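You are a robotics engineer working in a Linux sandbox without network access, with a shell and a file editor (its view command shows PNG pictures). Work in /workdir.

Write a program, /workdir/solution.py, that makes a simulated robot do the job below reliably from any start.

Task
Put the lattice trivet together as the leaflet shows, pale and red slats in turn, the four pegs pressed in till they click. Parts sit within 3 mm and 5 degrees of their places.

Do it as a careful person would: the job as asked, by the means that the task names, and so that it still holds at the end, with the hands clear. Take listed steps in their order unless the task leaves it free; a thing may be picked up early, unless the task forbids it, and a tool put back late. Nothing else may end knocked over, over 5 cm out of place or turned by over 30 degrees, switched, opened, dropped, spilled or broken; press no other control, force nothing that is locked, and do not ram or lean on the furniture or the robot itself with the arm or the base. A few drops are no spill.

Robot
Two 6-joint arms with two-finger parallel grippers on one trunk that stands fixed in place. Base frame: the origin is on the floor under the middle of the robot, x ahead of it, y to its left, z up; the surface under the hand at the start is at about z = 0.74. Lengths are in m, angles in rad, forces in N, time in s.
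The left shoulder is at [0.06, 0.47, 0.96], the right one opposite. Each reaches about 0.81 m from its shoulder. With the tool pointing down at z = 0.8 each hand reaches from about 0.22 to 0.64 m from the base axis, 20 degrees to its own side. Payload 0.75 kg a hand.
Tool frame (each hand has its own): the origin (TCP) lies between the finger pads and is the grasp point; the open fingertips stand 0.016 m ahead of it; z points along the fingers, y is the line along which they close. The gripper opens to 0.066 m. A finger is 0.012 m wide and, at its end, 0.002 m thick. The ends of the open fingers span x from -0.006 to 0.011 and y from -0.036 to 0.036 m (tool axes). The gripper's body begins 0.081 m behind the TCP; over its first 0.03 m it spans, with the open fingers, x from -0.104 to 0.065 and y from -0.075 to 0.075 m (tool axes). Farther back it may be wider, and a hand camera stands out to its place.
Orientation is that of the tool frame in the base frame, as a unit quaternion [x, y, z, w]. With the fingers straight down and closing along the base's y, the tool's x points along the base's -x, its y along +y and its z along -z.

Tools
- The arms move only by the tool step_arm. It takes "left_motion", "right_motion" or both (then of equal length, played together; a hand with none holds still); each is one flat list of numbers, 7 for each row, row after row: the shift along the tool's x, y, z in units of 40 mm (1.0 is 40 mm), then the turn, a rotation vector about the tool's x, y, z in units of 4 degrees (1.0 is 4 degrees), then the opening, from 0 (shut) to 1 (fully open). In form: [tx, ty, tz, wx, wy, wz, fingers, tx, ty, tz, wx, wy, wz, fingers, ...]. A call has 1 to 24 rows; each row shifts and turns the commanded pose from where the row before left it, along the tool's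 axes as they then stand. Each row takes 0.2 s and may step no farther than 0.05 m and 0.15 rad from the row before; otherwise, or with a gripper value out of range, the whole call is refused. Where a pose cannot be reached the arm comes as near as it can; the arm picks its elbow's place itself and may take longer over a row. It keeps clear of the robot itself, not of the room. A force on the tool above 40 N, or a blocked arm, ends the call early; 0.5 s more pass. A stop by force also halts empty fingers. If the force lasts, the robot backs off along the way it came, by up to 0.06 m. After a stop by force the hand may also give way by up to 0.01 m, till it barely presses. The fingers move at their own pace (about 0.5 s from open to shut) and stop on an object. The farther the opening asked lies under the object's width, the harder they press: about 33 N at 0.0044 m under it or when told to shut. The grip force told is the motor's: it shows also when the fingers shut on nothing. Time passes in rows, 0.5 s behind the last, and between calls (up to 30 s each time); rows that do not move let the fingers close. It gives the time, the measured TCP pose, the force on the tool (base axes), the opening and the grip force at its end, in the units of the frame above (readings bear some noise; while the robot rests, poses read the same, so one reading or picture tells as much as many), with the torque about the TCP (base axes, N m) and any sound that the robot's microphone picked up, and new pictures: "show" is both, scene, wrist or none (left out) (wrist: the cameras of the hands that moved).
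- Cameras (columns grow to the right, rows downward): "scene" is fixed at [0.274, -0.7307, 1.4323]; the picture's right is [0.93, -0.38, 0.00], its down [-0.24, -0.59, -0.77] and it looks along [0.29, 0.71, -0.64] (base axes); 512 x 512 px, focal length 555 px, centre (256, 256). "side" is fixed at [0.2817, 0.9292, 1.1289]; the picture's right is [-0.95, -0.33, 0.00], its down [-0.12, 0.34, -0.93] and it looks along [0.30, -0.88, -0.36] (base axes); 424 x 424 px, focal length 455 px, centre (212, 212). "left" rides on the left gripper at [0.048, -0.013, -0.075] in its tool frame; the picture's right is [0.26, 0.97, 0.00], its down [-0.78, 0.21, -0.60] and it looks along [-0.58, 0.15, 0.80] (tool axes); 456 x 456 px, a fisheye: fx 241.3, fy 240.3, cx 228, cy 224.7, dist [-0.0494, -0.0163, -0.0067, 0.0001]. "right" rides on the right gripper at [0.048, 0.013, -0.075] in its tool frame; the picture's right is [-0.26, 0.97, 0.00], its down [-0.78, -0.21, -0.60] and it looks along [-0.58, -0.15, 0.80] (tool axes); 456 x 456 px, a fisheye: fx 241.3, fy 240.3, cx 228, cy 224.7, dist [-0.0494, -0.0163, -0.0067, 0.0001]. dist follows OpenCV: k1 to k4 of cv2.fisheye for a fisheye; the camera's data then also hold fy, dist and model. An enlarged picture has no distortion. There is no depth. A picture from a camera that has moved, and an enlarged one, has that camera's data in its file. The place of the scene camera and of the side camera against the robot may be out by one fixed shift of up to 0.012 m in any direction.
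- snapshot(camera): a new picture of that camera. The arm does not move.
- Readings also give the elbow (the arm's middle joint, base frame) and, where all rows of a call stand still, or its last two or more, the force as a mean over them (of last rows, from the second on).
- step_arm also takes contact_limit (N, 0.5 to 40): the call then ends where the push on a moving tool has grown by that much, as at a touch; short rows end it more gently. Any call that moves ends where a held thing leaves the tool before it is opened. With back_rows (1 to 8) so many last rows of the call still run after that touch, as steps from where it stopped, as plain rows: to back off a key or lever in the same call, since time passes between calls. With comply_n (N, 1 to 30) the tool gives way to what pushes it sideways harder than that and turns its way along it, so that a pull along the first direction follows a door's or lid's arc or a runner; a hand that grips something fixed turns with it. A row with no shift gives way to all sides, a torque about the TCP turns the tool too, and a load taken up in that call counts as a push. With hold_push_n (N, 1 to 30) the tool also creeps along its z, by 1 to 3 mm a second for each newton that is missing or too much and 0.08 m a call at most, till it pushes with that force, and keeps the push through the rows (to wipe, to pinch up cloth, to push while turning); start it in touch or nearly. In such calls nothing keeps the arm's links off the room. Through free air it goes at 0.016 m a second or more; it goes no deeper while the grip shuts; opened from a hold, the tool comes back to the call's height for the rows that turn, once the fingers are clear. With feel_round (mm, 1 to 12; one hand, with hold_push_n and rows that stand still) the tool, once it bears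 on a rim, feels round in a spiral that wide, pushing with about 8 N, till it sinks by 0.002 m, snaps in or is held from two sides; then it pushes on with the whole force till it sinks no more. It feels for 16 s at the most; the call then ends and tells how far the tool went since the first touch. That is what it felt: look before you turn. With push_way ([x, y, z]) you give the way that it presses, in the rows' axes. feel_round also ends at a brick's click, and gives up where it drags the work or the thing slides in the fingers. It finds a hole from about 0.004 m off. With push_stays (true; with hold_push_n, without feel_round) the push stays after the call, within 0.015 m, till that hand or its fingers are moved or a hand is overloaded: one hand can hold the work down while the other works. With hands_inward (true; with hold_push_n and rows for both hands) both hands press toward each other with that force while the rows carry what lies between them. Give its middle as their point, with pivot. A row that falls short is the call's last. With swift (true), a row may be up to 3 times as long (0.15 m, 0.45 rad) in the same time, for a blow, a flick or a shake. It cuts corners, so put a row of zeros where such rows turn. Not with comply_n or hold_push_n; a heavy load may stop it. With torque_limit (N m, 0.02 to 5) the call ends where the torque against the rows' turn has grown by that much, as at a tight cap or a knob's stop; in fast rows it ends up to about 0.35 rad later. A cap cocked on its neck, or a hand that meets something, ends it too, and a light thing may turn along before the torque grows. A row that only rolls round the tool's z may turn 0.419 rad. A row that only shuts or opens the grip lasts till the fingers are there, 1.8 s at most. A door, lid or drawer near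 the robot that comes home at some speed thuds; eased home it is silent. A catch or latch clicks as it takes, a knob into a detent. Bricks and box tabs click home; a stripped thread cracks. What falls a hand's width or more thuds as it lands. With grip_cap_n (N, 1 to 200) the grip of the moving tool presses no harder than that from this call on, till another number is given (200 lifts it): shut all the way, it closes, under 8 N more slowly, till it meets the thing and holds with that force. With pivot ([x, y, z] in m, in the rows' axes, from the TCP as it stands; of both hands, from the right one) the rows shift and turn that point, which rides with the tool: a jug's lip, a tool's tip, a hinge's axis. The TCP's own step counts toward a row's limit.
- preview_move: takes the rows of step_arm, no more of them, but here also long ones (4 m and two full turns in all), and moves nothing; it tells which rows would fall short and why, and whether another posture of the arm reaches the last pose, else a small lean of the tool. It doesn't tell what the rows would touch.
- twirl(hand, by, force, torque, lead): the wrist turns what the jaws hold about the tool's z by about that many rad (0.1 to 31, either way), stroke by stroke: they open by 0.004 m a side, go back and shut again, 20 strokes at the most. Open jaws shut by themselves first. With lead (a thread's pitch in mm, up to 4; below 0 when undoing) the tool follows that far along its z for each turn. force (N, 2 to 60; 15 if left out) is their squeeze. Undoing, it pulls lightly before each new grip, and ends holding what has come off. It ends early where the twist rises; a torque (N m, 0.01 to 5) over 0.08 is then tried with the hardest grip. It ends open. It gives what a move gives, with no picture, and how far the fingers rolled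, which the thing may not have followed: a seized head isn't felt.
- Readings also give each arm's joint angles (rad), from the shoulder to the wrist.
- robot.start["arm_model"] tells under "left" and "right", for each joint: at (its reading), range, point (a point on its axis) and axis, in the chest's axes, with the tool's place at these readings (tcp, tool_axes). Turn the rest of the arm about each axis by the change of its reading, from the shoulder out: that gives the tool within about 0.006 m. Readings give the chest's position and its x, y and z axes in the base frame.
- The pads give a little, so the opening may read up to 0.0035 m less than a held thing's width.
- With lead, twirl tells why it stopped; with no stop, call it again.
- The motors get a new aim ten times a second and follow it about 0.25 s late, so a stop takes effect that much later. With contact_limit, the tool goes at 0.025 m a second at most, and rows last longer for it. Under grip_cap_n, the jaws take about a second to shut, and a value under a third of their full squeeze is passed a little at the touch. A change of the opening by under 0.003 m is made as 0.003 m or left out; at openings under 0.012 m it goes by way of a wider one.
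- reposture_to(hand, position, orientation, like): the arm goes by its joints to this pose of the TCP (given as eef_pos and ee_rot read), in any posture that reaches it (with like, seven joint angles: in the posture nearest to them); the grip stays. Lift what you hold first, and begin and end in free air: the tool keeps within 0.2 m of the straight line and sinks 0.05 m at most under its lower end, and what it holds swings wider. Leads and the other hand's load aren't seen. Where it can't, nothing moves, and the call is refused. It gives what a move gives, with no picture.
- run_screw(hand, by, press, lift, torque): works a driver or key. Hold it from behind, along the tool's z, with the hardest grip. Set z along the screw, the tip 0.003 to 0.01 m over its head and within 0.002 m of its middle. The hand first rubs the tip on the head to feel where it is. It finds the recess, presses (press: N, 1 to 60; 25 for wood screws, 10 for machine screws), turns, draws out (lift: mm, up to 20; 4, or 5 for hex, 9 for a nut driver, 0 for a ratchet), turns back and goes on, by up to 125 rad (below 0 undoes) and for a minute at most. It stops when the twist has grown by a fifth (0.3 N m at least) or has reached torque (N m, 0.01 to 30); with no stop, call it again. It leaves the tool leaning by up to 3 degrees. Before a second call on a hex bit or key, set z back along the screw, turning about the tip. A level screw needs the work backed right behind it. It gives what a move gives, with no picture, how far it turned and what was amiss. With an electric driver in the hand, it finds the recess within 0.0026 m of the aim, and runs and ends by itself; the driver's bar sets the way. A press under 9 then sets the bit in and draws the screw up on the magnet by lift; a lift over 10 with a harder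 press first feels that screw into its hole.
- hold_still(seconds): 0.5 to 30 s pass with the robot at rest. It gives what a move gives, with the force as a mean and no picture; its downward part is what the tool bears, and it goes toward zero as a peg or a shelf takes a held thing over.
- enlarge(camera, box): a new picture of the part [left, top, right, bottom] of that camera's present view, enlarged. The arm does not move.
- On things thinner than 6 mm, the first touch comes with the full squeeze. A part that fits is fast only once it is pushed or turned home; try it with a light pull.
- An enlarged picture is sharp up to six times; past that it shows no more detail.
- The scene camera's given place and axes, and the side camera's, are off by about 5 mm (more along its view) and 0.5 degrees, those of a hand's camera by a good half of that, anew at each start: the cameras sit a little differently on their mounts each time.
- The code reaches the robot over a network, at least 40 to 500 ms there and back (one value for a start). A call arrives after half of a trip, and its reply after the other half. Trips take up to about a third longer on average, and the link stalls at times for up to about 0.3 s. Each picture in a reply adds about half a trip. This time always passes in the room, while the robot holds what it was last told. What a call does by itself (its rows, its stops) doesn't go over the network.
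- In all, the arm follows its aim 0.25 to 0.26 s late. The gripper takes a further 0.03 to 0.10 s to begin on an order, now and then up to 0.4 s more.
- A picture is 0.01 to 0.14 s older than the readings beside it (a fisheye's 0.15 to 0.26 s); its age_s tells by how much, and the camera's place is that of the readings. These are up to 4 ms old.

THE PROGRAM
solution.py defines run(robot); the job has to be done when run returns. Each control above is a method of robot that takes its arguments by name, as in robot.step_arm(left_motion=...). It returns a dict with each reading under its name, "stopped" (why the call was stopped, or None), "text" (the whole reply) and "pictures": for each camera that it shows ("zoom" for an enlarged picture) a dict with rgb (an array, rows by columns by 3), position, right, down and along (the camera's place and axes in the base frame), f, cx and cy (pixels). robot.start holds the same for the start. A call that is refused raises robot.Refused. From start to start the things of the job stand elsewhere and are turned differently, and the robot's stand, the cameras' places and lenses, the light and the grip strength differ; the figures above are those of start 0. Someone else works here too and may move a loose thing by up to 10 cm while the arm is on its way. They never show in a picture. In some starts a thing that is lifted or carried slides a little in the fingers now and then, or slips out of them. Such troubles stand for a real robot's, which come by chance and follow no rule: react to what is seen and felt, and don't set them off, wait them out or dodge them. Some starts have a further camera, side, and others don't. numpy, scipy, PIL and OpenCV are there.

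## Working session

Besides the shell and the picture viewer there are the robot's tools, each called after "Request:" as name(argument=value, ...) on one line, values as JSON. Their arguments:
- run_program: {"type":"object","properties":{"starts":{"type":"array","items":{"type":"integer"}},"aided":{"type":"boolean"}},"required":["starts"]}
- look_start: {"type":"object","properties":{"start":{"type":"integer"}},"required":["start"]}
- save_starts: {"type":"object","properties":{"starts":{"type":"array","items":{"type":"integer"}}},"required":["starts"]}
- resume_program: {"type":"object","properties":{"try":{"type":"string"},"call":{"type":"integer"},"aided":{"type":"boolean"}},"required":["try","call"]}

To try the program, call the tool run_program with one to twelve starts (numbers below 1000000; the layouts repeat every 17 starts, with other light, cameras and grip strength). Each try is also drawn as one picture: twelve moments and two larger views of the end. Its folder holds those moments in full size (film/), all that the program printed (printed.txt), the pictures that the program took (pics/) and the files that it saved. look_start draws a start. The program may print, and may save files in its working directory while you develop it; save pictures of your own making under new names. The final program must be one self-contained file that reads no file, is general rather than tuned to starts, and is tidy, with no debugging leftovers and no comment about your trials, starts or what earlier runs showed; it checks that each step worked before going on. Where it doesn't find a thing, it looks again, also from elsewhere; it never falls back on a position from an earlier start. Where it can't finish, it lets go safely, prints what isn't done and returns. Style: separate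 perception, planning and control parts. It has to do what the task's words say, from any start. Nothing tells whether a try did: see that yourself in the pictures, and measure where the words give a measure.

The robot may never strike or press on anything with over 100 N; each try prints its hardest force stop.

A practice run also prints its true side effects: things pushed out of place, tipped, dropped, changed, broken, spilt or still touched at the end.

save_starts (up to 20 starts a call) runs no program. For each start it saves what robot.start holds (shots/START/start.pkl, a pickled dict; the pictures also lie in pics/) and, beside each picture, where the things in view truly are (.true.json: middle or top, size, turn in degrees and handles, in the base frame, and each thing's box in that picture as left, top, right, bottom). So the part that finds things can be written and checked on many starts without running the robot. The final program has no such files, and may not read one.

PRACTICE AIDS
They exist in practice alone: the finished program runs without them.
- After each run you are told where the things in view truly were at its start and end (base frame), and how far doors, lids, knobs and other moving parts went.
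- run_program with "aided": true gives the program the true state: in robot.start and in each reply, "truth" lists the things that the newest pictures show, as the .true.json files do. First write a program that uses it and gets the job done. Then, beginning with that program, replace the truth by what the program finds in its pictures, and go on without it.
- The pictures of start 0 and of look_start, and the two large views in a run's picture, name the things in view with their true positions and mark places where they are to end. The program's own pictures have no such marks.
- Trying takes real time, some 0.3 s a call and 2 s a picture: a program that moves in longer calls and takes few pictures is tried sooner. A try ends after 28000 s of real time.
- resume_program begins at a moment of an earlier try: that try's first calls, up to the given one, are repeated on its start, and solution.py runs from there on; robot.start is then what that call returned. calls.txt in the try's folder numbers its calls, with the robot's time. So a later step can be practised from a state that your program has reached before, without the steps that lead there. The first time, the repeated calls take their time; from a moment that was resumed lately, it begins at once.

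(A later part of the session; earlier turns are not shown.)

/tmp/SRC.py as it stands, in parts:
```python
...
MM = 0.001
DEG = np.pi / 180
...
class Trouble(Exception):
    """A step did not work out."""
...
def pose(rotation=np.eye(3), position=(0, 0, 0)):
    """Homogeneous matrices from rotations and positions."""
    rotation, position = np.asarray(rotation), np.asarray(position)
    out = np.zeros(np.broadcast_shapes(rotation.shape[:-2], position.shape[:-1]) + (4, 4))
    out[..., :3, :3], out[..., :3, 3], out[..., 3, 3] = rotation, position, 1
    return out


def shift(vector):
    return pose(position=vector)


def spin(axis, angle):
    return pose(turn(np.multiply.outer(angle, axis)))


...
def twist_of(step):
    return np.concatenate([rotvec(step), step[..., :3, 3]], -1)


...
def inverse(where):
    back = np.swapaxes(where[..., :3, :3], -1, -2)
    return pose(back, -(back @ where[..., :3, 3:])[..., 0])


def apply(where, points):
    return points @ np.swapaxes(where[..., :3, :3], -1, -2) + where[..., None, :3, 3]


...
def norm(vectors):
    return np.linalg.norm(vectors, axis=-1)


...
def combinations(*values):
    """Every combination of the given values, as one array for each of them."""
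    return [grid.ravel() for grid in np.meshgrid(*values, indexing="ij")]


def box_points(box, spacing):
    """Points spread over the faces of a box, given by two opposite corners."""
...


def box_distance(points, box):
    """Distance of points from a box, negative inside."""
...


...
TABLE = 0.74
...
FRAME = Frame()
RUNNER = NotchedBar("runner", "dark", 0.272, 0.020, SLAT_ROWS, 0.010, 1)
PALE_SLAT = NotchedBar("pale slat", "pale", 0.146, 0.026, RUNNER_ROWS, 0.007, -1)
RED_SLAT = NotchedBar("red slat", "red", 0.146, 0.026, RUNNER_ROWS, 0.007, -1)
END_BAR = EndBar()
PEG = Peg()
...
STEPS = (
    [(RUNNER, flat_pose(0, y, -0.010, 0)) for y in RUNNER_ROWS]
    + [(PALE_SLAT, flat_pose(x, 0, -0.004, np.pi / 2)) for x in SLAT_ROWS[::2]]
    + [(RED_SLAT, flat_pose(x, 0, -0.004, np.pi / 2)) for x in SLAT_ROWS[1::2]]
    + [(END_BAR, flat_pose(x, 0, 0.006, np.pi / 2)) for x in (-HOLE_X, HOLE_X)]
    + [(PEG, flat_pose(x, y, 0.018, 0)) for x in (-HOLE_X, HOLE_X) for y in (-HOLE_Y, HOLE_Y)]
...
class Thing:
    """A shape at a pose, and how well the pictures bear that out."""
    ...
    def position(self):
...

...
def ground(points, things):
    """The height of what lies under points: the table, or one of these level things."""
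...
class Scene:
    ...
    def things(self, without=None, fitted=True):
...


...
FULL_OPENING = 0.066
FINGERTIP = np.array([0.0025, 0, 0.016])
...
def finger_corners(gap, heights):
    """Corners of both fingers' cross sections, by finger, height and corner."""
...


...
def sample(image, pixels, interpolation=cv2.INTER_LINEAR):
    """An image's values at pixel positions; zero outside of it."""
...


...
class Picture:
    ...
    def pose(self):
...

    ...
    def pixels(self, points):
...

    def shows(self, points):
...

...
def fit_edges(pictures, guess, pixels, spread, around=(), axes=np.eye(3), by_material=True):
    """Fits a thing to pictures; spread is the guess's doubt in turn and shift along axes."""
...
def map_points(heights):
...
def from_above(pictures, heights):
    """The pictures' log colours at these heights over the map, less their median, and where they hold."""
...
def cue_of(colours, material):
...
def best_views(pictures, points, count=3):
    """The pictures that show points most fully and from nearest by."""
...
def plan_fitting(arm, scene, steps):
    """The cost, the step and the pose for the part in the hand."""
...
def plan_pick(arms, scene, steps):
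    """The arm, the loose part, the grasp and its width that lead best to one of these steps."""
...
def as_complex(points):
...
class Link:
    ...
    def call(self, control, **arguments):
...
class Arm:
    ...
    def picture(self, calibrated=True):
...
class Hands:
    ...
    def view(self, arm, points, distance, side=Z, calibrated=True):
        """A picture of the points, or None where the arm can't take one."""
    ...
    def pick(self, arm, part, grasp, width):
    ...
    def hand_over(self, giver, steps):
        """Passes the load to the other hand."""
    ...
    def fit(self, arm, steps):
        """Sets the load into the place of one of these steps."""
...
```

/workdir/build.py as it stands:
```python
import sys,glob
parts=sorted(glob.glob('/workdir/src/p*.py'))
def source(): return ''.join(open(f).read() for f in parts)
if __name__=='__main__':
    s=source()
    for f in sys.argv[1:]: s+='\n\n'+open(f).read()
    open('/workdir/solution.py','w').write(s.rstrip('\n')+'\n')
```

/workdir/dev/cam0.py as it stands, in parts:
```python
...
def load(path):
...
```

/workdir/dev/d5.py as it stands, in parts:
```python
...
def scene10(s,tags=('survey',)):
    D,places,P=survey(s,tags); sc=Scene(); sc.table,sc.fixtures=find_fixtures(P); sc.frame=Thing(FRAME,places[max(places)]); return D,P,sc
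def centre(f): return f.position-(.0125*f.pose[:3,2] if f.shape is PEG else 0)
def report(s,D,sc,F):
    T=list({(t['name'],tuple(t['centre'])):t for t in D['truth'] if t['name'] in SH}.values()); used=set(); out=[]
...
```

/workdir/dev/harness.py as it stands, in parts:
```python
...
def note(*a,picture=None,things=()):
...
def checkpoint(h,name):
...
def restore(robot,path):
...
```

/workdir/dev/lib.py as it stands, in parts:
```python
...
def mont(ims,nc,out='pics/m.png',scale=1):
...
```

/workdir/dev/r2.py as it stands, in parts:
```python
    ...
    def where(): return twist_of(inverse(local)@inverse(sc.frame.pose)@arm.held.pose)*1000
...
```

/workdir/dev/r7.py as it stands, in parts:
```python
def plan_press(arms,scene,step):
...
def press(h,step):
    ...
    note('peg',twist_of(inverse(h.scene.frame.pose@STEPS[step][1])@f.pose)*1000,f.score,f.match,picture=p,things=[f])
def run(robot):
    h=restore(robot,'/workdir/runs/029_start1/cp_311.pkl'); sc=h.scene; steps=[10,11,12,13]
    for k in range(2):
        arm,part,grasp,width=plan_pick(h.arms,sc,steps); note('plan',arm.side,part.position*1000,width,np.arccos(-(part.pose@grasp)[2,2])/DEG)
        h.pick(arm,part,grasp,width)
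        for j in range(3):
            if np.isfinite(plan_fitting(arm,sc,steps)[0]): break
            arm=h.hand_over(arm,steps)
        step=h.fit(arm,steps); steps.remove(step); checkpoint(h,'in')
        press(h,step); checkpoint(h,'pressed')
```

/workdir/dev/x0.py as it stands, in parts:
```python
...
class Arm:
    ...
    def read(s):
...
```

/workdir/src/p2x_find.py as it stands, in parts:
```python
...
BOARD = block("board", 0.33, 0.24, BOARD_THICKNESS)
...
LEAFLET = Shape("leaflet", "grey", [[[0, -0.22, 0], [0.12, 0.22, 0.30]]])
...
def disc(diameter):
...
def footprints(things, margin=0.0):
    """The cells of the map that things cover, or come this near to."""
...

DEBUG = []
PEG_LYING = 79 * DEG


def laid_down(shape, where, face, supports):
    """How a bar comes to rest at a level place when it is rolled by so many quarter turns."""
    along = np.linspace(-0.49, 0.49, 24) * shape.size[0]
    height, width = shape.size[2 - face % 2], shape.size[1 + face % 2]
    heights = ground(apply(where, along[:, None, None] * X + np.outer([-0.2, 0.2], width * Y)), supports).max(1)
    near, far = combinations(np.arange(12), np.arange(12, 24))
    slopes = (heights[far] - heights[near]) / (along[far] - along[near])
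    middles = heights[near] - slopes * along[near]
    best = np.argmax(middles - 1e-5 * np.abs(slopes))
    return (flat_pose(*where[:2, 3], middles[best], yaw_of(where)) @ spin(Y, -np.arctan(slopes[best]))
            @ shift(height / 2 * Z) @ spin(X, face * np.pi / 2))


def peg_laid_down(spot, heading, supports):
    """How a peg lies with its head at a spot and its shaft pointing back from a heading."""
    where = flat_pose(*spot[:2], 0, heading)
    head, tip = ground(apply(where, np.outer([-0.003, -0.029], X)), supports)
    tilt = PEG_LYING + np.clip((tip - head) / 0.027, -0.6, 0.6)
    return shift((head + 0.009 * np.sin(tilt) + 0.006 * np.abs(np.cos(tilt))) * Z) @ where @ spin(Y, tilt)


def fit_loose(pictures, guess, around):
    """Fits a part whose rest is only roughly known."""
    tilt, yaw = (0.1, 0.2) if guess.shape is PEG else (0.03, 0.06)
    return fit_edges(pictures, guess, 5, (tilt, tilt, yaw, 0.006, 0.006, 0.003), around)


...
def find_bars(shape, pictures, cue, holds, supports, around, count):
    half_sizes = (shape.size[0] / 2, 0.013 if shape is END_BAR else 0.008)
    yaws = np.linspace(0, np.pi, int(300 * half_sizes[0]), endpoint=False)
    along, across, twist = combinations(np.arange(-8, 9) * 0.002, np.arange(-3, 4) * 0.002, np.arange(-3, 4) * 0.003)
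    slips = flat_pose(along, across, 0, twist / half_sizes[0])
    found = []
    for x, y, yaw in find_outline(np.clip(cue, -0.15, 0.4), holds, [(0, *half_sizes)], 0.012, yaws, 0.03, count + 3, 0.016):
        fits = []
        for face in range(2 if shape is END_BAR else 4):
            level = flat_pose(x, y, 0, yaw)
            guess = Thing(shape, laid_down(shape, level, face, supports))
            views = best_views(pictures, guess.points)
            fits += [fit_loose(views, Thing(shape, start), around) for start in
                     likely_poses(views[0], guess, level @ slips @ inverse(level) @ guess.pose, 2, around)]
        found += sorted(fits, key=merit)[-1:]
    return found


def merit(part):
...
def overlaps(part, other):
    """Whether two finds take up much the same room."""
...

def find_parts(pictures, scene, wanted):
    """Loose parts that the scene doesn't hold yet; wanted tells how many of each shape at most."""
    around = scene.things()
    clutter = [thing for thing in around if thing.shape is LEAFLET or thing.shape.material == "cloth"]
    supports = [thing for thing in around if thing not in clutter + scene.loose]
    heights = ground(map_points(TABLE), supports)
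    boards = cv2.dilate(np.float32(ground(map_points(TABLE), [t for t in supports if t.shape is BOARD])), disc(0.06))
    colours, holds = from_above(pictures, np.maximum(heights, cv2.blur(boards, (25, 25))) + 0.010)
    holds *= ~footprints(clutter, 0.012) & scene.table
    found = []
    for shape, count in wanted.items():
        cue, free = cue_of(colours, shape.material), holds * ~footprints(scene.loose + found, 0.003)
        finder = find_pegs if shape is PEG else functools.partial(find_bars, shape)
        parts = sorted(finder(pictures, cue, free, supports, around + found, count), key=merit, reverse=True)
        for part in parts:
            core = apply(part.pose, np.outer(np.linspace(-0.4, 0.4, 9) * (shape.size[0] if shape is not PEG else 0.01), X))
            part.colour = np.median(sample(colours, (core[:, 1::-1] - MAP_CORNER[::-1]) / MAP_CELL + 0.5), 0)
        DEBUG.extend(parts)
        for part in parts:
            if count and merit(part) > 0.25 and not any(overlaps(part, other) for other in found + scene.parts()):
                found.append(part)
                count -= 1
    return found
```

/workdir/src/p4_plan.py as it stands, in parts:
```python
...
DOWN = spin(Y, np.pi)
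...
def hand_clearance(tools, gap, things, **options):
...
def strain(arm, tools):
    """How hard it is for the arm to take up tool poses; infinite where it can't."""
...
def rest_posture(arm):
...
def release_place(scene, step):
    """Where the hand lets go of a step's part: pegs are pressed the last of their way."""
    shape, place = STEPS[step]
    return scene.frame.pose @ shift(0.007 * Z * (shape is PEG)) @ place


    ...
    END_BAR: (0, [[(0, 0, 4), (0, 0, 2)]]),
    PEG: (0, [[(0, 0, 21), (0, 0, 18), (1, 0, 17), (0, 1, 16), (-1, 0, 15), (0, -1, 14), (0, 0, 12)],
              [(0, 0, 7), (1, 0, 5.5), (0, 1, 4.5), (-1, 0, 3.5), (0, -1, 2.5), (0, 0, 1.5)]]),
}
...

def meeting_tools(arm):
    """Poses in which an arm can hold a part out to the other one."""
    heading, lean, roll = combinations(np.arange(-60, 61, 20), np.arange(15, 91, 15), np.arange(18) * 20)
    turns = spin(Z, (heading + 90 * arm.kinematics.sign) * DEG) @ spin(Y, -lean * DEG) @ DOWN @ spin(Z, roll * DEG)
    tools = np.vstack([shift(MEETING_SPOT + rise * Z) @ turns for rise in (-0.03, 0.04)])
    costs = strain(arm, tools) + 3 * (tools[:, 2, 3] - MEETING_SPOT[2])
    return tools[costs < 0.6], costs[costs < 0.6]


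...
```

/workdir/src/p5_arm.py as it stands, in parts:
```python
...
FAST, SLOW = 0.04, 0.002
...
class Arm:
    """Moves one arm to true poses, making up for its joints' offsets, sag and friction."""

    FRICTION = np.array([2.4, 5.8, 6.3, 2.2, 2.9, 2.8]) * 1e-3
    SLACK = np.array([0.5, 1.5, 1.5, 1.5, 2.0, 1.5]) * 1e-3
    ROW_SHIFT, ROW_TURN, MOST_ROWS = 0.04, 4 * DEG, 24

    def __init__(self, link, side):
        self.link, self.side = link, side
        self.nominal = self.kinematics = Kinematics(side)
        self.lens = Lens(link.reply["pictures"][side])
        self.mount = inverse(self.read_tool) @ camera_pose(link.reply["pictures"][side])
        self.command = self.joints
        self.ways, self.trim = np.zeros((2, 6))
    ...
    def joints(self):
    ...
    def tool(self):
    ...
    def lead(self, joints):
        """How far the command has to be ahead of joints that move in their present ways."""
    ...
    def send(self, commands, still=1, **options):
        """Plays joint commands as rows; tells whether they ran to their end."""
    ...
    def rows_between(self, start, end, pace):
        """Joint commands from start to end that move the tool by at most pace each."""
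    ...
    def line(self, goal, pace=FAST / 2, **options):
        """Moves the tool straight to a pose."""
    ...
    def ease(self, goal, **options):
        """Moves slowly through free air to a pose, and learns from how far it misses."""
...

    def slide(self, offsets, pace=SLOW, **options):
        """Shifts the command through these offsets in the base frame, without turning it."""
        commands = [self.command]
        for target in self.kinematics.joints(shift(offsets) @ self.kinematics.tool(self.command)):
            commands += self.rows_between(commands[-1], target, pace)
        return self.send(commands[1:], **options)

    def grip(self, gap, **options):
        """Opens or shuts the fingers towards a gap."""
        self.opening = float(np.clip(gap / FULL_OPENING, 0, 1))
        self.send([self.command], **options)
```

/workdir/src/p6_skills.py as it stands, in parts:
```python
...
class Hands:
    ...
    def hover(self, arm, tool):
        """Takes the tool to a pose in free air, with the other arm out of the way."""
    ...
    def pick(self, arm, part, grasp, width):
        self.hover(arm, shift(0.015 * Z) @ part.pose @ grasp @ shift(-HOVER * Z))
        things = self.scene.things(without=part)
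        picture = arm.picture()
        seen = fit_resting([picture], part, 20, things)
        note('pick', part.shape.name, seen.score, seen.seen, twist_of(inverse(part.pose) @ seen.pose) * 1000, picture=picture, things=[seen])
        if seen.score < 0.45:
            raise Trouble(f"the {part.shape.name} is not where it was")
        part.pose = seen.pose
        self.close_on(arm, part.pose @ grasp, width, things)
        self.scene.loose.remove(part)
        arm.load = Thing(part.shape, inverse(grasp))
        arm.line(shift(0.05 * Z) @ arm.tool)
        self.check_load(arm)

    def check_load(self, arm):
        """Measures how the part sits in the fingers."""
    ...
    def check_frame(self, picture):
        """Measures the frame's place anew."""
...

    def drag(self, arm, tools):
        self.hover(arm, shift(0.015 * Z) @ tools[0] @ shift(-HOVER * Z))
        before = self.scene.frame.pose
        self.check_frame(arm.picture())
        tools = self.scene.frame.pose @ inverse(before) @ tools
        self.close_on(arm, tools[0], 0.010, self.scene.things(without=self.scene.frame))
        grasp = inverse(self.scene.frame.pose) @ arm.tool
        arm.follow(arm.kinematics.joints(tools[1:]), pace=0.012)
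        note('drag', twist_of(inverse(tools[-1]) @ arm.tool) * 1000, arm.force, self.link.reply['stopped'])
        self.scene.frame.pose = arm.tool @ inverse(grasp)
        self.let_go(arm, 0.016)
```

```bash
cd /workdir; python3 - <<'E'
p='src/p2x_find.py'; s=open(p).read()
s=s.replace('''DEBUG = []
PEG_LYING = 79 * DEG
''','''PEG_LYING = 79 * DEG

# The least and the greatest redness, yellowness and brightness of each part against the table.
TINTS = {RUNNER: [(-0.2, -0.4, -3), (0.27, 0.3, -0.25)], END_BAR: [(-0.3, -0.5, -1), (0.25, -0.03, 0.2)],
         PALE_SLAT: [(-0.4, -0.18, -0.2), (0.04, 0.16, 2)], RED_SLAT: [(0.28, -0.4, -3), (2, 0.4, 0.2)],
         PEG: [(-0.2, 0.2, -3), (0.4, 2, 2)]}


def colours_at(picture, points):
    return sample(picture.log, picture.pixels(points))[picture.shows(points)]


def table_colour(pictures, frame):
    """The log colour that a camera gives the table around the frame."""
    ring = apply(frame.pose, box_points([[-0.17, -0.11, -0.025], [0.17, 0.11, -0.025]], 0.01))
    ring = ring[box_distance(apply(inverse(frame.pose), ring), FRAME.bounds) > 0.015]
    return np.median(np.vstack([colours_at(picture, ring) for picture in pictures]), 0)


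def has_its_colour(pictures, part):
    core = apply(part.pose, np.outer(np.linspace(-0.4, 0.4, 9) * part.shape.size[0], X))
    colours = np.vstack([colours_at(picture, core) - picture.arm.table_colour for picture in pictures])
    red, green, blue = np.median(colours, 0) if len(colours) else np.zeros(3)
    tint = np.array([red - green, green - blue, (red + green + blue) / 3])
    return box_distance(tint, np.array(TINTS[part.shape])) < 0
''')
s=s.replace('''    return fit_edges(pictures, guess, 5, (tilt, tilt, yaw, 0.006, 0.006, 0.003), around)
''','''    part = fit_edges(pictures, guess, 5, (tilt, tilt, yaw, 0.006, 0.006, 0.003), around)
    part.score *= has_its_colour(pictures, part)
    return part
''')
s=s.replace("np.arange(-8, 9) * 0.002, np.arange(-3, 4) * 0.002, np.arange(-3, 4) * 0.003)","np.arange(-8, 9) * 0.002, np.arange(-5, 6) * 0.002, np.arange(-3, 4) * 0.003)")
old=s[s.index("def find_parts("):]
new='''def find_parts(pictures, scene, wanted, region=True):
    """Loose parts that the scene doesn't hold yet; wanted tells how many of each shape at most."""
    around, points = scene.things(), map_points(TABLE)
    clutter = [thing for thing in around if thing.shape is LEAFLET or thing.shape.material == "cloth"]
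    supports = [thing for thing in around if thing not in clutter + scene.loose]
    boards = np.float32(ground(points, [thing for thing in supports if thing.shape is BOARD]))
    heights = np.maximum(ground(points, supports), cv2.blur(cv2.dilate(boards, disc(0.06)), (25, 25)))
    colours, holds = from_above(pictures, heights + 0.010)
    holds *= ~footprints(clutter, 0.012) & scene.table & region
    found = []
    for shape, count in wanted.items():
        cue, free = cue_of(colours, shape.material), holds * ~footprints(scene.loose + found, 0.003)
        finder = find_pegs if shape is PEG else functools.partial(find_bars, shape)
        parts = finder(pictures, cue, free, supports, around + found, count) if count else []
        for part in sorted(parts, key=merit, reverse=True):
            apart = not any(overlaps(part, other) for other in found + scene.parts())
            if count and apart and merit(part) > (0.27 if shape is PEG else 0.42):
                found.append(part)
                count -= 1
    return found


'''
s=s.replace(old,new); open(p,'w').write(s)
p='dev/d5.py'; s=open(p).read()
s=s.replace("sc.frame=Thing(FRAME,places[max(places)]); return","""sc.frame=Thing(FRAME,places[max(places)])
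    for p in P: p.arm.table_colour=table_colour([q for q in P if q.arm.side==p.arm.side],sc.frame)
    return""")
open(p,'w').write(s)
E
cd dev; (python3 d5.py 0 2 3 4 6 > /tmp/a.txt 2>&1 &) ; time python3 d5.py 7 9 13 15 16 > /tmp/b.txt 2>&1; sleep 8; cat /tmp/a.txt /tmp/b.txt
```

```text
0 run94/71; run92/65; run97/69; pal87/77; red94/77; MISS pale slat [0.727, -0.32, 0.746] 90; MISS red slat [0.61, -0.308, 0.763] 0; pal86/78; end91/73 z-3; end90/86; peg85/74; peg65/63 z5 T47/0; peg62/56 z9 xy14 T175/78; MISS brass peg [0.676, 0.434, 0.747] 78
     false 
2 run87/62 xy10; run97/66 xy10; run95/66 xy10; pal80/61 z5 xy9; red86/75 z3 xy10; pal85/69 z3; red88/71 z3 xy10; pal86/72 z4 xy10; end91/80 xy12; end76/82 xy13; peg83/77; peg85/74 z-5 T4/0; peg63/68 xy15; MISS brass peg [0.683, 0.447, 0.757] 79
     false 
3 run95/71; run93/61; run95/65; pal93/79; red82/71; pal77/70; MISS red slat [0.694, -0.263, 0.763] 0; pal81/77; end85/63; MISS end bar [0.704, -0.33, 0.756] 0; peg84/65; peg81/66 z-3; peg55/60; peg70/54 T86/79
     false 
4 run81/67; run90/63; run93/71; pal83/70; red81/70; pal88/73; red84/70; pal86/72; end91/72; end70/77; peg62/64 z-4 T86/99; peg60/69 T73/79; peg88/73; peg80/67
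     false 
6 run66/75; run95/65; run98/69; pal88/77; red96/80; pal90/81; red94/79; pal86/77; end95/84; end75/80; peg55/64; peg60/68; peg81/73; peg60/59
     false 
7 run91/67; run96/68; run97/79; pal88/80; red95/80; MISS pale slat [0.378, -0.28, 0.763] 0; red81/73; pal87/82; end94/81; end96/89; peg72/67; peg80/68; peg76/65; peg62/68
     false 
9 run86/66; run96/68; run98/69; pal74/65 z2; red80/72; pal85/72; red92/67; pal96/82; end95/71 T5/0; end73/73; peg62/59; peg58/66; peg60/60 z10 xy16 T176/78; peg69/64
     false 
13 run86/67; run97/67; run97/73; pal83/76; red89/77; pal86/81; red88/70; pal80/70; end89/72; MISS end bar [0.719, -0.363, 0.755] 6; peg83/71 T71/76; peg68/66; peg62/59; peg81/66
     false 
15 run96/78; run96/72; run95/69; pal95/72; red78/78; pal89/78; red93/81; pal83/74; end90/69; MISS end bar [0.761, -0.336, 0.756] 0; peg65/52 z13 xy13 T174/78; peg58/67; MISS brass peg [0.731, 0.387, 0.757] 79; peg61/60
     false peg53/58@69,-37
16 run88/66; run92/63; run95/67; pal78/67; red89/70; pal88/79; red89/72; pal65/71; end93/71; end90/84; peg80/66 T69/62; peg70/67; peg82/79; peg64/74
     false 
real	1m53.886s
user	1m52.621s
sys	0m0.571s
```

```bash
cd /workdir/dev; cat > d10.py <<'E'
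from d5 import *
import lib
np.set_printoptions(precision=2,suppress=True,linewidth=220)
def uvm(c): return np.stack([c[...,0]-c[...,1],c[...,1]-c[...,2],c.mean(-1)],-1)
for s in (3,13,15):
    D,P,sc=scene10(s); print(s,{p.arm.side:uvm(p.arm.table_colour) for p in P})
    for name,w,score,match,col,d in pickle.load(open(f'/tmp/det{s}.pkl','rb')):
        if name=='end bar' and d<.02 and score*match>.4:
            t=Thing(END_BAR,w); core=apply(w,np.outer(np.linspace(-0.4,0.4,9)*.17,X))
            print('  ',w[:3,3],[uvm(np.median(colours_at(p,core)-p.arm.table_colour,0)) for p in best_views(P,t.points)])
E
python3 d10.py
```

```text
3 {'left': array([0.24, 0.38, 4.89], dtype=float32), 'right': array([0.29, 0.42, 4.89], dtype=float32)}
   [ 0.71 -0.33  0.76] [array([ 0.1 , -0.06, -0.49], dtype=float32), array([-0.15, -0.27,  0.31], dtype=float32), array([-0.16, -0.28,  0.3 ], dtype=float32)]
   [0.55 0.33 0.76] [array([ 0.03, -0.16, -0.31], dtype=float32), array([ 0.13, -0.09, -0.44], dtype=float32), array([ 0.16, -0.03, -0.5 ], dtype=float32)]
13 {'left': array([0.21, 0.32, 4.5 ], dtype=float32), 'right': array([0.21, 0.31, 4.33], dtype=float32)}
   [0.55 0.34 0.76] [array([-0.  , -0.16,  0.03], dtype=float32), array([ 0.11, -0.01, -0.16], dtype=float32), array([ 0.16,  0.03, -0.4 ], dtype=float32)]
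   [ 0.72 -0.37  0.76] [array([ 0.06, -0.05,  0.2 ], dtype=float32), array([-0.07, -0.16,  0.51], dtype=float32), array([-0.01, -0.14,  0.48], dtype=float32)]
15 {'left': array([0.24, 0.39, 4.69], dtype=float32), 'right': array([0.26, 0.41, 4.42], dtype=float32)}
   [ 0.76 -0.33  0.76] [array([ 0.06, -0.15,  0.05], dtype=float32), array([-0.15, -0.3 ,  0.72], dtype=float32), array([-0.12, -0.26,  0.42], dtype=float32)]
   [0.6  0.34 0.76] [array([ 0.06, -0.1 , -0.44], dtype=float32), array([-0.14, -0.28,  0.13], dtype=float32), array([-0.01, -0.18, -0.14], dtype=float32)]
```

```bash
cd /workdir; python3 - <<'E'
p='src/p2x_find.py'; s=open(p).read()
s=s.replace("END_BAR: [(-0.3, -0.5, -1), (0.25, -0.03, 0.2)]","END_BAR: [(-0.3, -0.5, -1), (0.25, 0.0, 0.7)]")
s=s.replace("""    return np.median(np.vstack([colours_at(picture, ring) for picture in pictures]), 0)
""","""    colours = np.vstack([colours_at(picture, ring) for picture in pictures])
    return np.median(colours[colours[:, 1] >= np.median(colours[:, 1])], 0)
""")
s=s.replace('"""The log colour that a camera gives the table around the frame."""','"""The log colour that a camera gives the lit table around the frame."""')
open(p,'w').write(s)
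p='dev/r7.py'; s=open(p).read()
s=s[:s.index("def run(robot)")]+'''def inspect(h,part):
    sc=h.scene; arm=h.arms[int(part.position[1]<0)]; home=np.angle(as_complex(arm.kinematics.shoulder-part.position)); P=[]
    for az in (home-.9,home+.9):
        p=h.view(arm,part.position+box_points([[-.03,-.03,0],[.03,.03,0]],.03),.15,np.array([.55*np.cos(az),.55*np.sin(az),.83]))
        if p: P.append(p)
    u,v=P[-1].pixels(part.position[None])[0]; z=h.link.call('enlarge',camera=arm.side,box=[int(u-57),int(v-57),int(u+57),int(v+57)])['pictures']['zoom']
    pickle.dump((z,P[-1].data,(u,v)),open(f'zoom{COUNT[0]}.pkl','wb'))
    sc.loose.remove(part); F=find_parts(P,sc,{part.shape:1},norm(map_points(0)[...,:2]-part.position[:2])<.05); sc.loose+=F
    for p in P: note('inspect',[(f.position*1000,f.score,f.match) for f in F],picture=p,things=F)
def run(robot):
    h=restore(robot,'/workdir/runs/029_start1/cp_311.pkl'); sc=h.scene; steps=[10,11,12,13]
    for a in h.arms: a.table_colour=np.array([5.2,5.0,4.65])
    for part in list(sc.loose): inspect(h,part)
    checkpoint(h,'inspected')
    for k in range(1):
        arm,part,grasp,width=plan_pick(h.arms,sc,steps); note('plan',arm.side,part.position*1000,width,np.arccos(-(part.pose@grasp)[2,2])/DEG)
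        h.pick(arm,part,grasp,width)
        for j in range(3):
            if np.isfinite(plan_fitting(arm,sc,steps)[0]): break
            arm=h.hand_over(arm,steps)
        step=h.fit(arm,steps); steps.remove(step); checkpoint(h,'in')
        press(h,step); checkpoint(h,'pressed')
'''
open(p,'w').write(s)
E
python3 build.py dev/harness.py dev/truth.py dev/r7.py
```

```text
(no output)
```

Request:
resume_program(try="029_start1", call=311)

```text
start 1: the program ran to its end; ended at 714 s after 66 calls; force stops 0; side effects: none; picture: runs/031_start1/film.png
truly, at the start (base frame, m): trivet frame middle [0.539, -0.002, 0.752], turned 15.0 degrees; long dark runner middle [0.535, 0.201, 0.76], turned 0.0 degrees; long dark runner middle [0.535, 0.245, 0.76], turned 0.0 degrees; long dark runner middle [0.535, 0.289, 0.76], turned 0.0 degrees; pale slat middle [0.4, -0.278, 0.763], turned -95.0 degrees; red slat middle [0.537, -0.29, 0.763], turned -95.0 degrees; pale slat middle [0.446, -0.282, 0.763], turned -95.0 degrees; red slat middle [0.583, -0.295, 0.763], turned -95.0 degrees; pale slat middle [0.486, -0.351, 0.763], turned -80.0 degrees; end bar middle [0.55, 0.339, 0.756], turned -90.0 degrees; end bar middle [0.655, -0.323, 0.756], turned -30.0 degrees; brass peg middle [0.414, 0.38, 0.757], turned -107.0 degrees; brass peg middle [0.52, 0.395, 0.77], turned 90.0 degrees; brass peg middle [0.555, 0.448, 0.747], turned 121.0 degrees; brass peg middle [0.697, 0.379, 0.757], turned -141.0 degrees; slat board middle [0.534, -0.29, 0.745], turned -95.0 degrees
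truly, at the end (base frame, m): trivet frame middle [0.377, 0.015, 0.752], turned -44.0 degrees; long dark runner middle [0.377, 0.015, 0.755], turned -44.0 degrees; long dark runner middle [0.346, -0.017, 0.755], turned -44.0 degrees; long dark runner middle [0.409, 0.047, 0.755], turned -44.0 degrees; pale slat middle [0.439, -0.045, 0.761], turned -135.0 degrees; red slat middle [0.408, -0.015, 0.761], turned -134.0 degrees; pale slat middle [0.377, 0.015, 0.761], turned 46.0 degrees; red slat middle [0.347, 0.045, 0.761], turned -135.0 degrees; pale slat middle [0.316, 0.075, 0.761], turned -135.0 degrees; end bar middle [0.284, 0.105, 0.771], turned 136.0 degrees; end bar middle [0.468, -0.076, 0.771], turned -44.0 degrees; brass peg middle [0.413, 0.379, 0.757], turned -107.0 degrees; brass peg middle [0.331, 0.154, 0.779], turned 118.0 degrees; brass peg middle [0.555, 0.448, 0.747], turned 121.0 degrees; brass peg middle [0.696, 0.376, 0.757], turned -139.0 degrees; runner board middle [0.548, 0.296, 0.759], turned -90.0 degrees
```

```bash
cd /workdir/runs/031_start1; cut -c1-900 notes.txt; cd ../../dev; python3 - <<'E'
from lib import *
fs=sorted(glob.glob('/workdir/runs/031_start1/n*.png')); print(len(fs))
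z,d,uv=pickle.load(open(sorted(glob.glob('/workdir/runs/031_start1/zoom*'))[0],'rb'))
print({k:v for k,v in z.items() if k!='rgb'},z['rgb'].shape); print({k:v for k,v in d.items() if k!='rgb'},uv)
ims=[np.array(Image.open(f))[100:800,100:800] for f in fs]
Z_=[cv2.resize(pickle.load(open(f,'rb'))[0]['rgb'],(700,700)) for f in sorted(glob.glob('/workdir/runs/031_start1/zoom*'))]
mont(ims[1:8:2]+Z_+ims[8:],4,scale=.5)
E
```

```text
#319 [n069] inspect [(array([411.4, 388.6, 759.9]), np.float64(0.8158367298527617), np.float64(0.7360463777186534))]
#319 [n070] inspect [(array([411.4, 388.6, 759.9]), np.float64(0.8158367298527617), np.float64(0.7360463777186534))]
#326 [n071] inspect [(array([523.6, 393.9, 782.9]), np.float64(0.5755497130365222), np.float64(0.6822749615615189))]
#326 [n072] inspect [(array([523.6, 393.9, 782.9]), np.float64(0.5755497130365222), np.float64(0.6822749615615189))]
#333 [n073] inspect [(array([550. , 439.3, 750.2]), np.float64(0.7897151740932085), np.float64(0.6563946161109807))]
#333 [n074] inspect [(array([550. , 439.3, 750.2]), np.float64(0.7897151740932085), np.float64(0.6563946161109807))]
#340 [n075] inspect [(array([713.9, 371.3, 755.6]), np.float64(0.7128222470168356), np.float64(0.5562351217160445))]
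#340 [n076] inspect [(array([713.9, 371.3, 755.6]), np.float64(0.7128222470168356), np.float64(0.5562351217160445))]
#340  == checkpoint inspected
#340  plan left [523.6 393.9 782.9] 0.018 3.237
#343 [n077] pick peg 0.645 0.680 [-7.3  1.2  1.1 -0.3 -2.1 -0.2]
#346  close_on [-0.6 -1.3 -0.9 -0.   1.1 -0.6] None
#347  gap 0.017
#349 [n078] load 0.858 0.440 [ 3.  27.7  0.  -2.4 -0.   3.2] 0.017
#349  fit peg 11 0.001 left
#352 [n079] load 0.818 0.438 [ -4.5 -60.3  -0.2   0.9   0.3   0.5] 0.017
#352 [n080] frame 0.675 0.411 [ 1.9 -2.1  4.3  0.7  1.1 -0.4]
#354  entry [ 5.1  5.4 -0.9 -0.1 -0.8  0.9] [ 2.4 -2.2  1.6]
#356  stage [ 1.2  0.7 -0.1] [-0.4  0.   3.1]
#357  stage [1.  0.9 0.6] [-6.7  7.   3.7]
#358  stage [1.2 0.8 1.1] [-5.4  7.2  5. ]
#359 [n081] load 0.842 0.523 [   1.4 -421.9    0.3    2.4    0.4    4.9] 0.017
#359  down True -6.740 1.602
#362  == checkpoint in
#362  press 0.013 left 0.000
#365 [n082] frame 0.669 0.395 [ 3.5 -2.4  0.5  0.1 -0.3 -0.1]
#365 [n083] peg [ 1.7  0.1  0.2 -0.6  0.6 10.7] 0.599 0.868
#367     reply stopped in row 10 (left hand): the force on the tool changed by as much as was asked; the commanded pose now lies on the row's line, as far along as the tool got []
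#367  touch [ 1.3 -2.5 10.8] [-1.7  1.   0.6] 0.000
#368  push 0 [ 1.4 -2.5 10.9] [-0.2  0.4  1.8] None
#369  push 1 [ 2.1 -3.6 10.8] [ 0.8 -1.1  2.5] None
#370  push 2 [ 2.4 -3.9 10.7] [-0.5 -1.1  4.9] None
#371  push 3 [ 3.  -4.5 10.6] [ 0.6 -1.7  5.7] None
#372  push 4 [ 3.4 -5.  10.4] [-1.2 -0.4  7.2] None
#373  push 5 [ 3.9 -5.9 10.1] [-0.8  0.4  9.3] None
#374  push 6 [ 4.5 -6.6  9.7] [-2.8  2.1 12.8] None
#377 [n084] peg [ 4.8  0.   0.2 -0.2  0.3  7.7] 0.645 0.864
#377  == checkpoint pressed
16
{'position': array([0.35, 0.32, 0.9 ]), 'right': array([-0.47,  0.84,  0.25]), 'down': array([0.82, 0.32, 0.48]), 'along': array([ 0.33,  0.43, -0.84]), 'f': 882.2, 'cx': 366.6, 'cy': 276.9, 'age_s': 0.212} (456, 456, 3)
{'position': array([0.35, 0.32, 0.9 ]), 'right': array([-0.47,  0.84,  0.25]), 'down': array([0.82, 0.32, 0.48]), 'along': array([ 0.33,  0.43, -0.84]), 'f': 241.3, 'cx': 228.0, 'cy': 224.7, 'fy': 240.3, 'dist': array([-0.05, -0.02, -0.01,  0.  ]), 'model': 'fisheye', 'age_s': 0.211} (np.float64(194.13735191745562), np.float64(213.99303118403373))
```

View /workdir/pics/m.png

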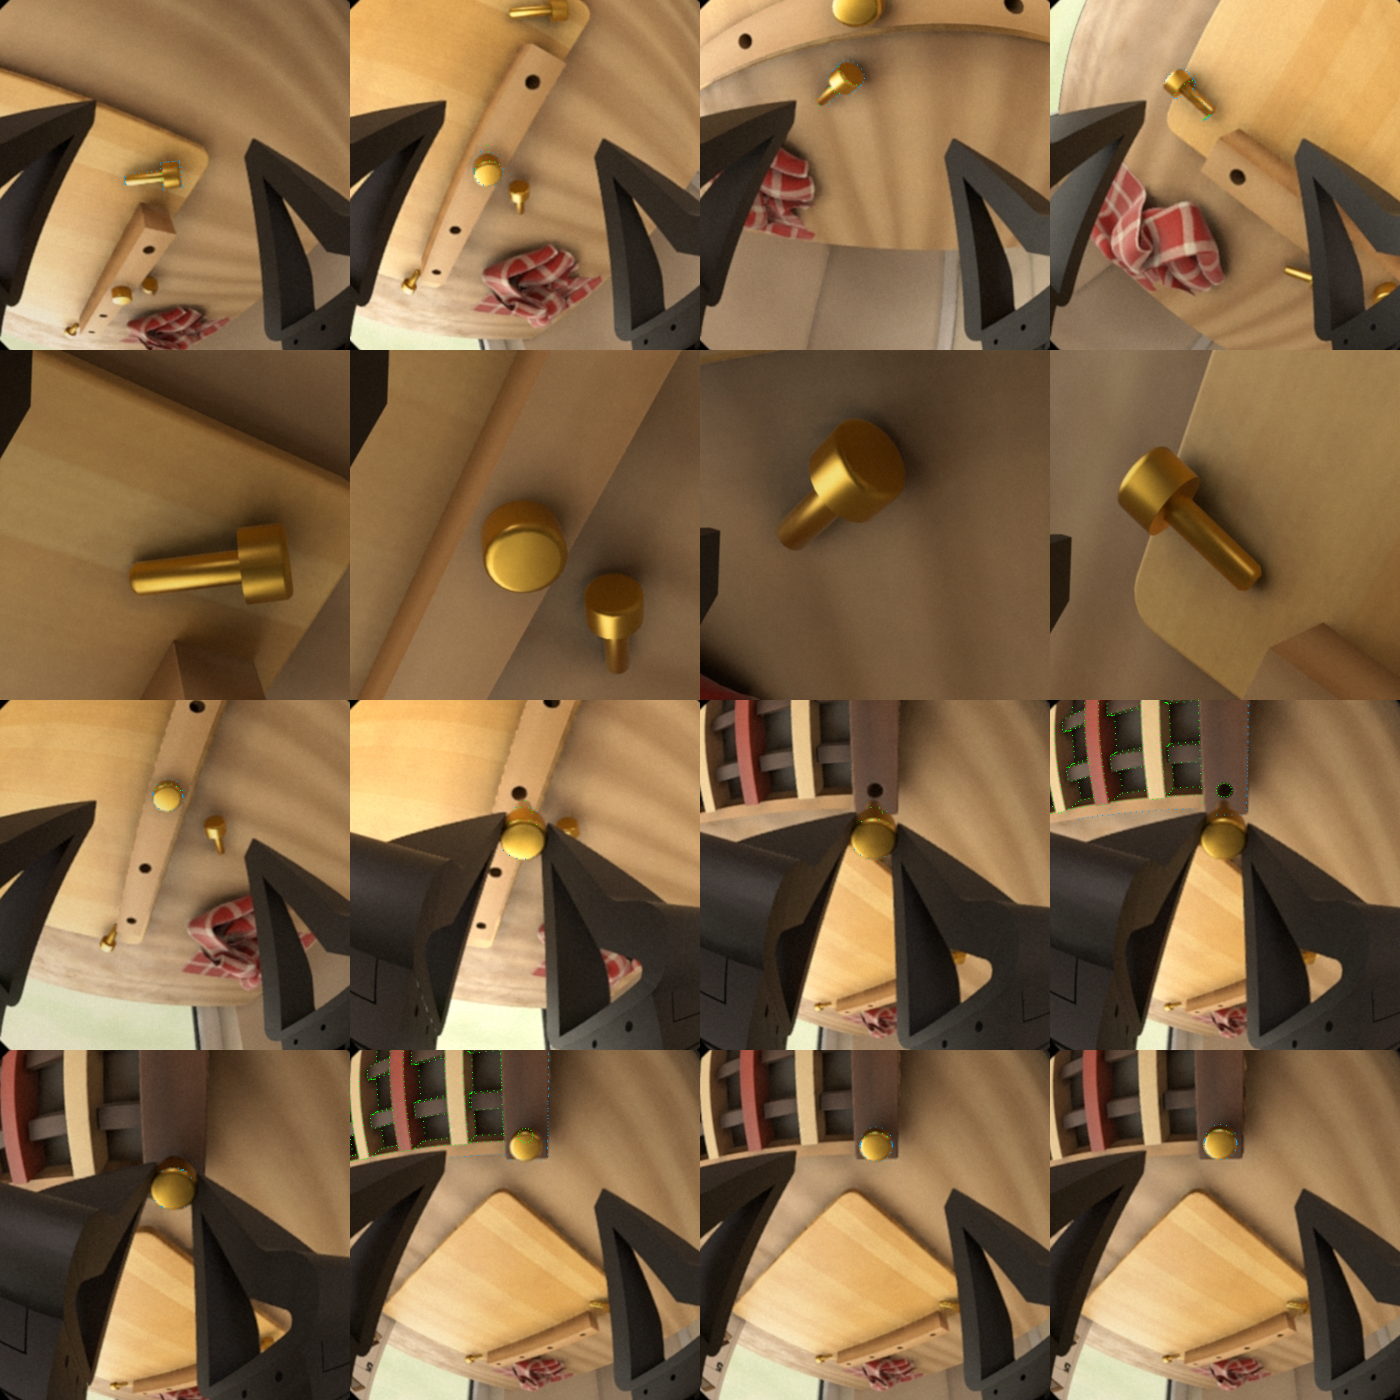

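```bash
cd /workdir; python3 - <<'E'
p='src/p5_arm.py'; s=open(p).read()
s=s.replace('''    ROW_SHIFT, ROW_TURN''','''    COMPLIANCE = np.array([3.2, 3.2, 3.2, 15, 15, 15]) * 1e-3
    ROW_SHIFT, ROW_TURN''')
old=s[s.index("    def slide("):s.index("    def grip(")]
new='''    def bear_down(self, tool, force):
        """Presses straight down with a force, keeping the hand plumb over a tool pose."""
        goal = self.kinematics.joints(shift((self.tool - tool)[2, 3] * Z) @ tool)
        levers = (self.kinematics.tool(goal + MM * np.eye(6)) - self.kinematics.tool(goal))[:, 2, 3] / MM
        self.ways = np.where(np.abs(levers) > 0.03, -np.sign(levers), self.ways)
        self.trim += 0.6 * (goal - self.joints)
        command = goal + self.lead(goal) - force * self.COMPLIANCE * levers
        return self.send(self.rows_between(self.command, command, SLOW), still=2)

'''
s=s.replace(old,new); open(p,'w').write(s)
p='src/p4_plan.py'; s=open(p).read()
s=s.replace('''def meeting_tools(arm):''','''def plan_press(arms, scene, step):
    """The arm, and the pose in the frame's frame, in which its shut fingertips lie on a seated peg."""
    heading, lean, roll = combinations(np.arange(24) * 15 * DEG, np.arange(0, 56, 5) * DEG, np.arange(12) * 30 * DEG)
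    top = STEPS[step][1] @ shift(PEG.bounds[1, 2] * Z)
    presses = top @ spin(Z, heading) @ spin(Y, lean) @ DOWN @ spin(Z, roll) @ shift(-FINGERTIP)
    tips = apply(presses, finger_corners(0, FINGERTIP[2:]).reshape(-1, 3))
    presses = shift(np.outer(top[2, 3] - tips[..., 2].min(1), Z)) @ presses
    things = [thing for thing in scene.things() if norm(thing.position - (scene.frame.pose @ top)[:3, 3]) > 0.02]
    options = []
    for arm in arms:
        tools = scene.frame.pose @ presses
        costs = strain(arm, tools) + 2 * lean ** 2 + 0.02 * np.abs(arm.kinematics.joints(tools) - arm.joints).sum(1)
        best = np.argsort(costs)[:600]
        clear = np.minimum(*[hand_clearance(shift(rise * Z) @ tools[best], gap, things)
                             for rise, gap in ((0, 0), (0.04, FULL_OPENING))]) > 0.004
        options += [(costs[i], arm, presses[i]) for i in best[clear][:1] if np.isfinite(costs[i])]
    if not options:
        raise Trouble("no way to press the peg")
    return min(options, key=lambda option: option[0])[1:]


def meeting_tools(arm):''')
s=s.replace("shift(0.007 * Z * (shape is PEG))","shift(0.009 * Z * (shape is PEG))")
s=s.replace('''    PEG: (0, [[(0, 0, 21), (0, 0, 18), (1, 0, 17), (0, 1, 16), (-1, 0, 15), (0, -1, 14), (0, 0, 12)],
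              [(0, 0, 7), (1, 0, 5.5), (0, 1, 4.5), (-1, 0, 3.5), (0, -1, 2.5), (0, 0, 1.5)]]),''','''    PEG: (0, [[(0, 0, 20), (0, 0, 16), (1, 0, 15), (0, 1, 14), (-1, 0, 13), (0, -1, 12), (0, 0, 10)],
              [(0, 0, 5), (1, 0, 3.5), (0, 1, 2.5), (-1, 0, 1.5), (0, -1, 0.5), (0, 0, 0)]]),''')
open(p,'w').write(s)
p='src/p6_skills.py'; s=open(p).read()
s=s.replace('''            self.check_load(arm)
            misfit''','''            if shape is not PEG:
                self.check_load(arm)
            misfit''')
s=s.replace('''    def drag(self''','''    def press(self, step):
        """Pushes a peg down with the shut fingertips; tells whether it clicked."""
        arm, press = plan_press(self.arms, self.scene, step)
        self.hover(arm, self.scene.frame.pose @ shift(0.055 * Z) @ press)
        self.check_frame(arm.picture())
        tool, arm.opening = self.scene.frame.pose @ press, 0.0
        note('press', arm.side, np.arccos(-tool[2, 2]) / DEG)
        arm.line(shift(0.028 * Z) @ tool, still=3)
        arm.ease(shift(0.017 * Z) @ tool)
        arm.line(tool, SLOW, contact_limit=6)
        note('touch', (arm.tool - tool)[:3, 3] * 1000, arm.force)
        clicked = False
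        for force in range(6, 42, 4):
            done = arm.bear_down(tool, force)
            clicked = "click" in self.link.reply["text"]
            note('push', force, twist_of(inverse(tool) @ arm.tool)[:3] * 1000, (arm.tool - tool)[:3, 3] * 1000, arm.force, arm.trim * 1000, clicked and self.link.reply["text"])
            if clicked or not done or arm.force[2] > 33:
                break
        arm.trim = np.zeros(6)
        arm.line(shift(0.03 * Z) @ tool)
        arm.opening = 1.0
        arm.line(shift(0.055 * Z) @ tool, still=2)
        return clicked

    def drag(self''')
open(p,'w').write(s)
open('dev/r7.py','w').write('''def look(h,step):
    for a in h.arms:
        if np.abs(a.joints-rest_posture(a)).max()>.1: arm=a
    p=arm.picture(); t=h.scene.fitted.pop(step)
    f=fit_edges([p],Thing(PEG,h.scene.frame.pose@STEPS[step][1]),8,(.02,.02,.02,.001,.001,.006),h.scene.things()); h.scene.fitted[step]=t
    note('peg',twist_of(inverse(h.scene.frame.pose@STEPS[step][1])@f.pose)*1000,f.score,f.match,picture=p,things=[f])
def run(robot):
    h=restore(robot,'/workdir/runs/031_start1/cp_377.pkl'); sc=h.scene; steps=[10,12,13]
    h.press(11); look(h,11); checkpoint(h,'pressed')
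    for k in range(2):
        t0=time.time(); arm,part,grasp,width=plan_pick(h.arms,sc,steps); note('plan',time.time()-t0,arm.side,part.position*1000,width,np.arccos(-(part.pose@grasp)[2,2])/DEG)
        h.pick(arm,part,grasp,width)
        for j in range(3):
            if np.isfinite(plan_fitting(arm,sc,steps)[0]): break
            checkpoint(h,'held'); arm=h.hand_over(arm,steps)
        step=h.fit(arm,steps); steps.remove(step); checkpoint(h,'in')
        h.press(step); look(h,step); checkpoint(h,'pressed')
''')
E
python3 build.py dev/harness.py dev/truth.py dev/r7.py
```

```text
(no output)
```

Request:
resume_program(try="031_start1", call=377)

```text
start 1: the program crashed; ended at 754 s after 24 calls; force stops 0; side effects: none; picture: runs/032_start1/film.png
truly, at the start (base frame, m): trivet frame middle [0.539, -0.002, 0.752], turned 15.0 degrees; long dark runner middle [0.535, 0.201, 0.76], turned 0.0 degrees; long dark runner middle [0.535, 0.245, 0.76], turned 0.0 degrees; long dark runner middle [0.535, 0.289, 0.76], turned 0.0 degrees; pale slat middle [0.4, -0.278, 0.763], turned -95.0 degrees; red slat middle [0.537, -0.29, 0.763], turned -95.0 degrees; pale slat middle [0.446, -0.282, 0.763], turned -95.0 degrees; red slat middle [0.583, -0.295, 0.763], turned -95.0 degrees; pale slat middle [0.486, -0.351, 0.763], turned -80.0 degrees; end bar middle [0.55, 0.339, 0.756], turned -90.0 degrees; end bar middle [0.655, -0.323, 0.756], turned -30.0 degrees; brass peg middle [0.414, 0.38, 0.757], turned -107.0 degrees; brass peg middle [0.52, 0.395, 0.77], turned 90.0 degrees; brass peg middle [0.555, 0.448, 0.747], turned 121.0 degrees; brass peg middle [0.697, 0.379, 0.757], turned -141.0 degrees; slat board middle [0.534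, -0.29, 0.745], turned -95.0 degrees
truly, at the end (base frame, m): trivet frame middle [0.377, 0.015, 0.752], turned -44.0 degrees; long dark runner middle [0.377, 0.015, 0.755], turned -44.0 degrees; long dark runner middle [0.346, -0.017, 0.755], turned -44.0 degrees; long dark runner middle [0.409, 0.047, 0.755], turned -44.0 degrees; pale slat middle [0.439, -0.045, 0.761], turned -135.0 degrees; red slat middle [0.408, -0.015, 0.761], turned -134.0 degrees; pale slat middle [0.377, 0.015, 0.761], turned 46.0 degrees; red slat middle [0.346, 0.045, 0.761], turned -135.0 degrees; pale slat middle [0.316, 0.075, 0.761], turned -135.0 degrees; end bar middle [0.284, 0.105, 0.771], turned 137.0 degrees; end bar middle [0.468, -0.077, 0.771], turned -44.0 degrees; brass peg middle [0.331, 0.154, 0.769], turned 118.0 degrees; brass peg middle [0.555, 0.448, 0.747], turned 121.0 degrees; brass peg middle [0.696, 0.376, 0.757], turned -139.0 degrees; runner board middle [0.548, 0.296, 0.759], turned -90.0 degrees; napkin middle [0.69, 0.55, 0.757], its own corners [[0.664, 0.52, 0.741], [0.611, 0.564, 0.755], [0.656, 0.654, 0.741], [0.78, 0.483, 0.741]], 30% lying open
Traceback (most recent call last):
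  File "solution.py", line 1962, in run
    h.pick(arm,part,grasp,width)
    ~~~~~~^^^^^^^^^^^^^^^^^^^^^^
  File "solution.py", line 1753, in pick
    self.check_load(arm)
    ~~~~~~~~~~~~~~~^^^^^
  File "solution.py", line 1761, in check_load
    raise Trouble(f"the {arm.load.shape.name} has left the hand")
<run_path>.Trouble: the peg has left the hand
```

```bash
cd /workdir/runs/032_start1; cut -c1-1200 notes.txt; cd ../../dev; cat > nn.py <<'E'
from lib import *
run=sys.argv[1]; fs=sorted(glob.glob(f'/workdir/runs/{run}/n*.png'))
if len(sys.argv)>2: fs=[f'/workdir/runs/{run}/n{int(n):03d}.png' for n in sys.argv[2:]]
ims=[]
for f in fs:
    im=np.array(Image.open(f)); im=im[100:800,100:800].copy() if len(fs)>6 else im; cv2.putText(im,f[-7:-4],(10,50),0,1.6,(255,255,255),3); ims.append(im)
mont(ims,4 if len(ims)>6 else 3,scale=.5)
E
python3 nn.py 032_start1
```

```text
#380 [n085] frame 0.632 0.407 [ 2.4 -1.2 -3.2  0.9  0.3 -0.8]
#380  press left 0.327
#383     reply stopped in row 8 (left hand): the force on the tool changed by as much as was asked; the commanded pose now lies on the row's line, as far along as the tool got []
#383  touch [ 0.8 -0.7 11.1] [-0.9  1.8 -0.2]
#384  push 6 [ 1.  -0.7  2.6] [-0.1  1.3 10.5] [ 0.4  1.3 10. ] [ 0.1  1.5 -2.7  0.1  7.3 -0.7] False
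#385  push 10 [-7.2 -1.   2.6] [-0.6  2.4  9.3] [-0.9  3.5 13.1] [ 1.2  3.4 -6.2  0.5  9.6  1.7] False
#386  push 14 [-13.9   1.3  -7.4] [-1.2  2.8  4.8] [ 1.9  1.  12.4] [ 2.1  4.7 -8.6  2.4  6.6  3.1] False
#387  push 18 [-3.3  0.4  1.1] [0.3 0.7 1.6] [ 0.2  1.9 20. ] [ 3.1  4.9 -8.9  3.5 -1.6 -1.1] False
#388  push 22 [-3.3  0.4  1.1] [0.5 0.6 1.6] [-0.2  4.1 30.2] [ 4.   4.4 -8.1  3.7 -3.9  0.4] False
#389  push 26 [-0.8 -0.9  1.2] [0.7 0.5 1.6] [-0.5  3.9 36.7] [ 5.1  3.6 -6.6  3.9 -6.6  2. ] False
#392 [n086] peg [ 1.4 -1.9  1.  -1.3 -0.7 -1.7] 0.597 0.932
#392  == checkpoint pressed
#392  plan 0.246 left [411.4 388.6 759.9] 0.018 48.013
#395 [n087] pick peg 0.920 0.784 [ -1.  -15.1   0.9   0.3   1.4   0.3]
#398  close_on [ 1.5 -0.  -1.2 -0.  -0.9 -0.9] None
#399  gap 0.016
#400     reply stopped in row 6 (left hand): the held thing left the tool; the commanded pose is now the measured one []
#401 [n088] load 0.242 0.337 [  0.2 107.7  -0.1  -4.3  -0.    1.9] 0.000
```

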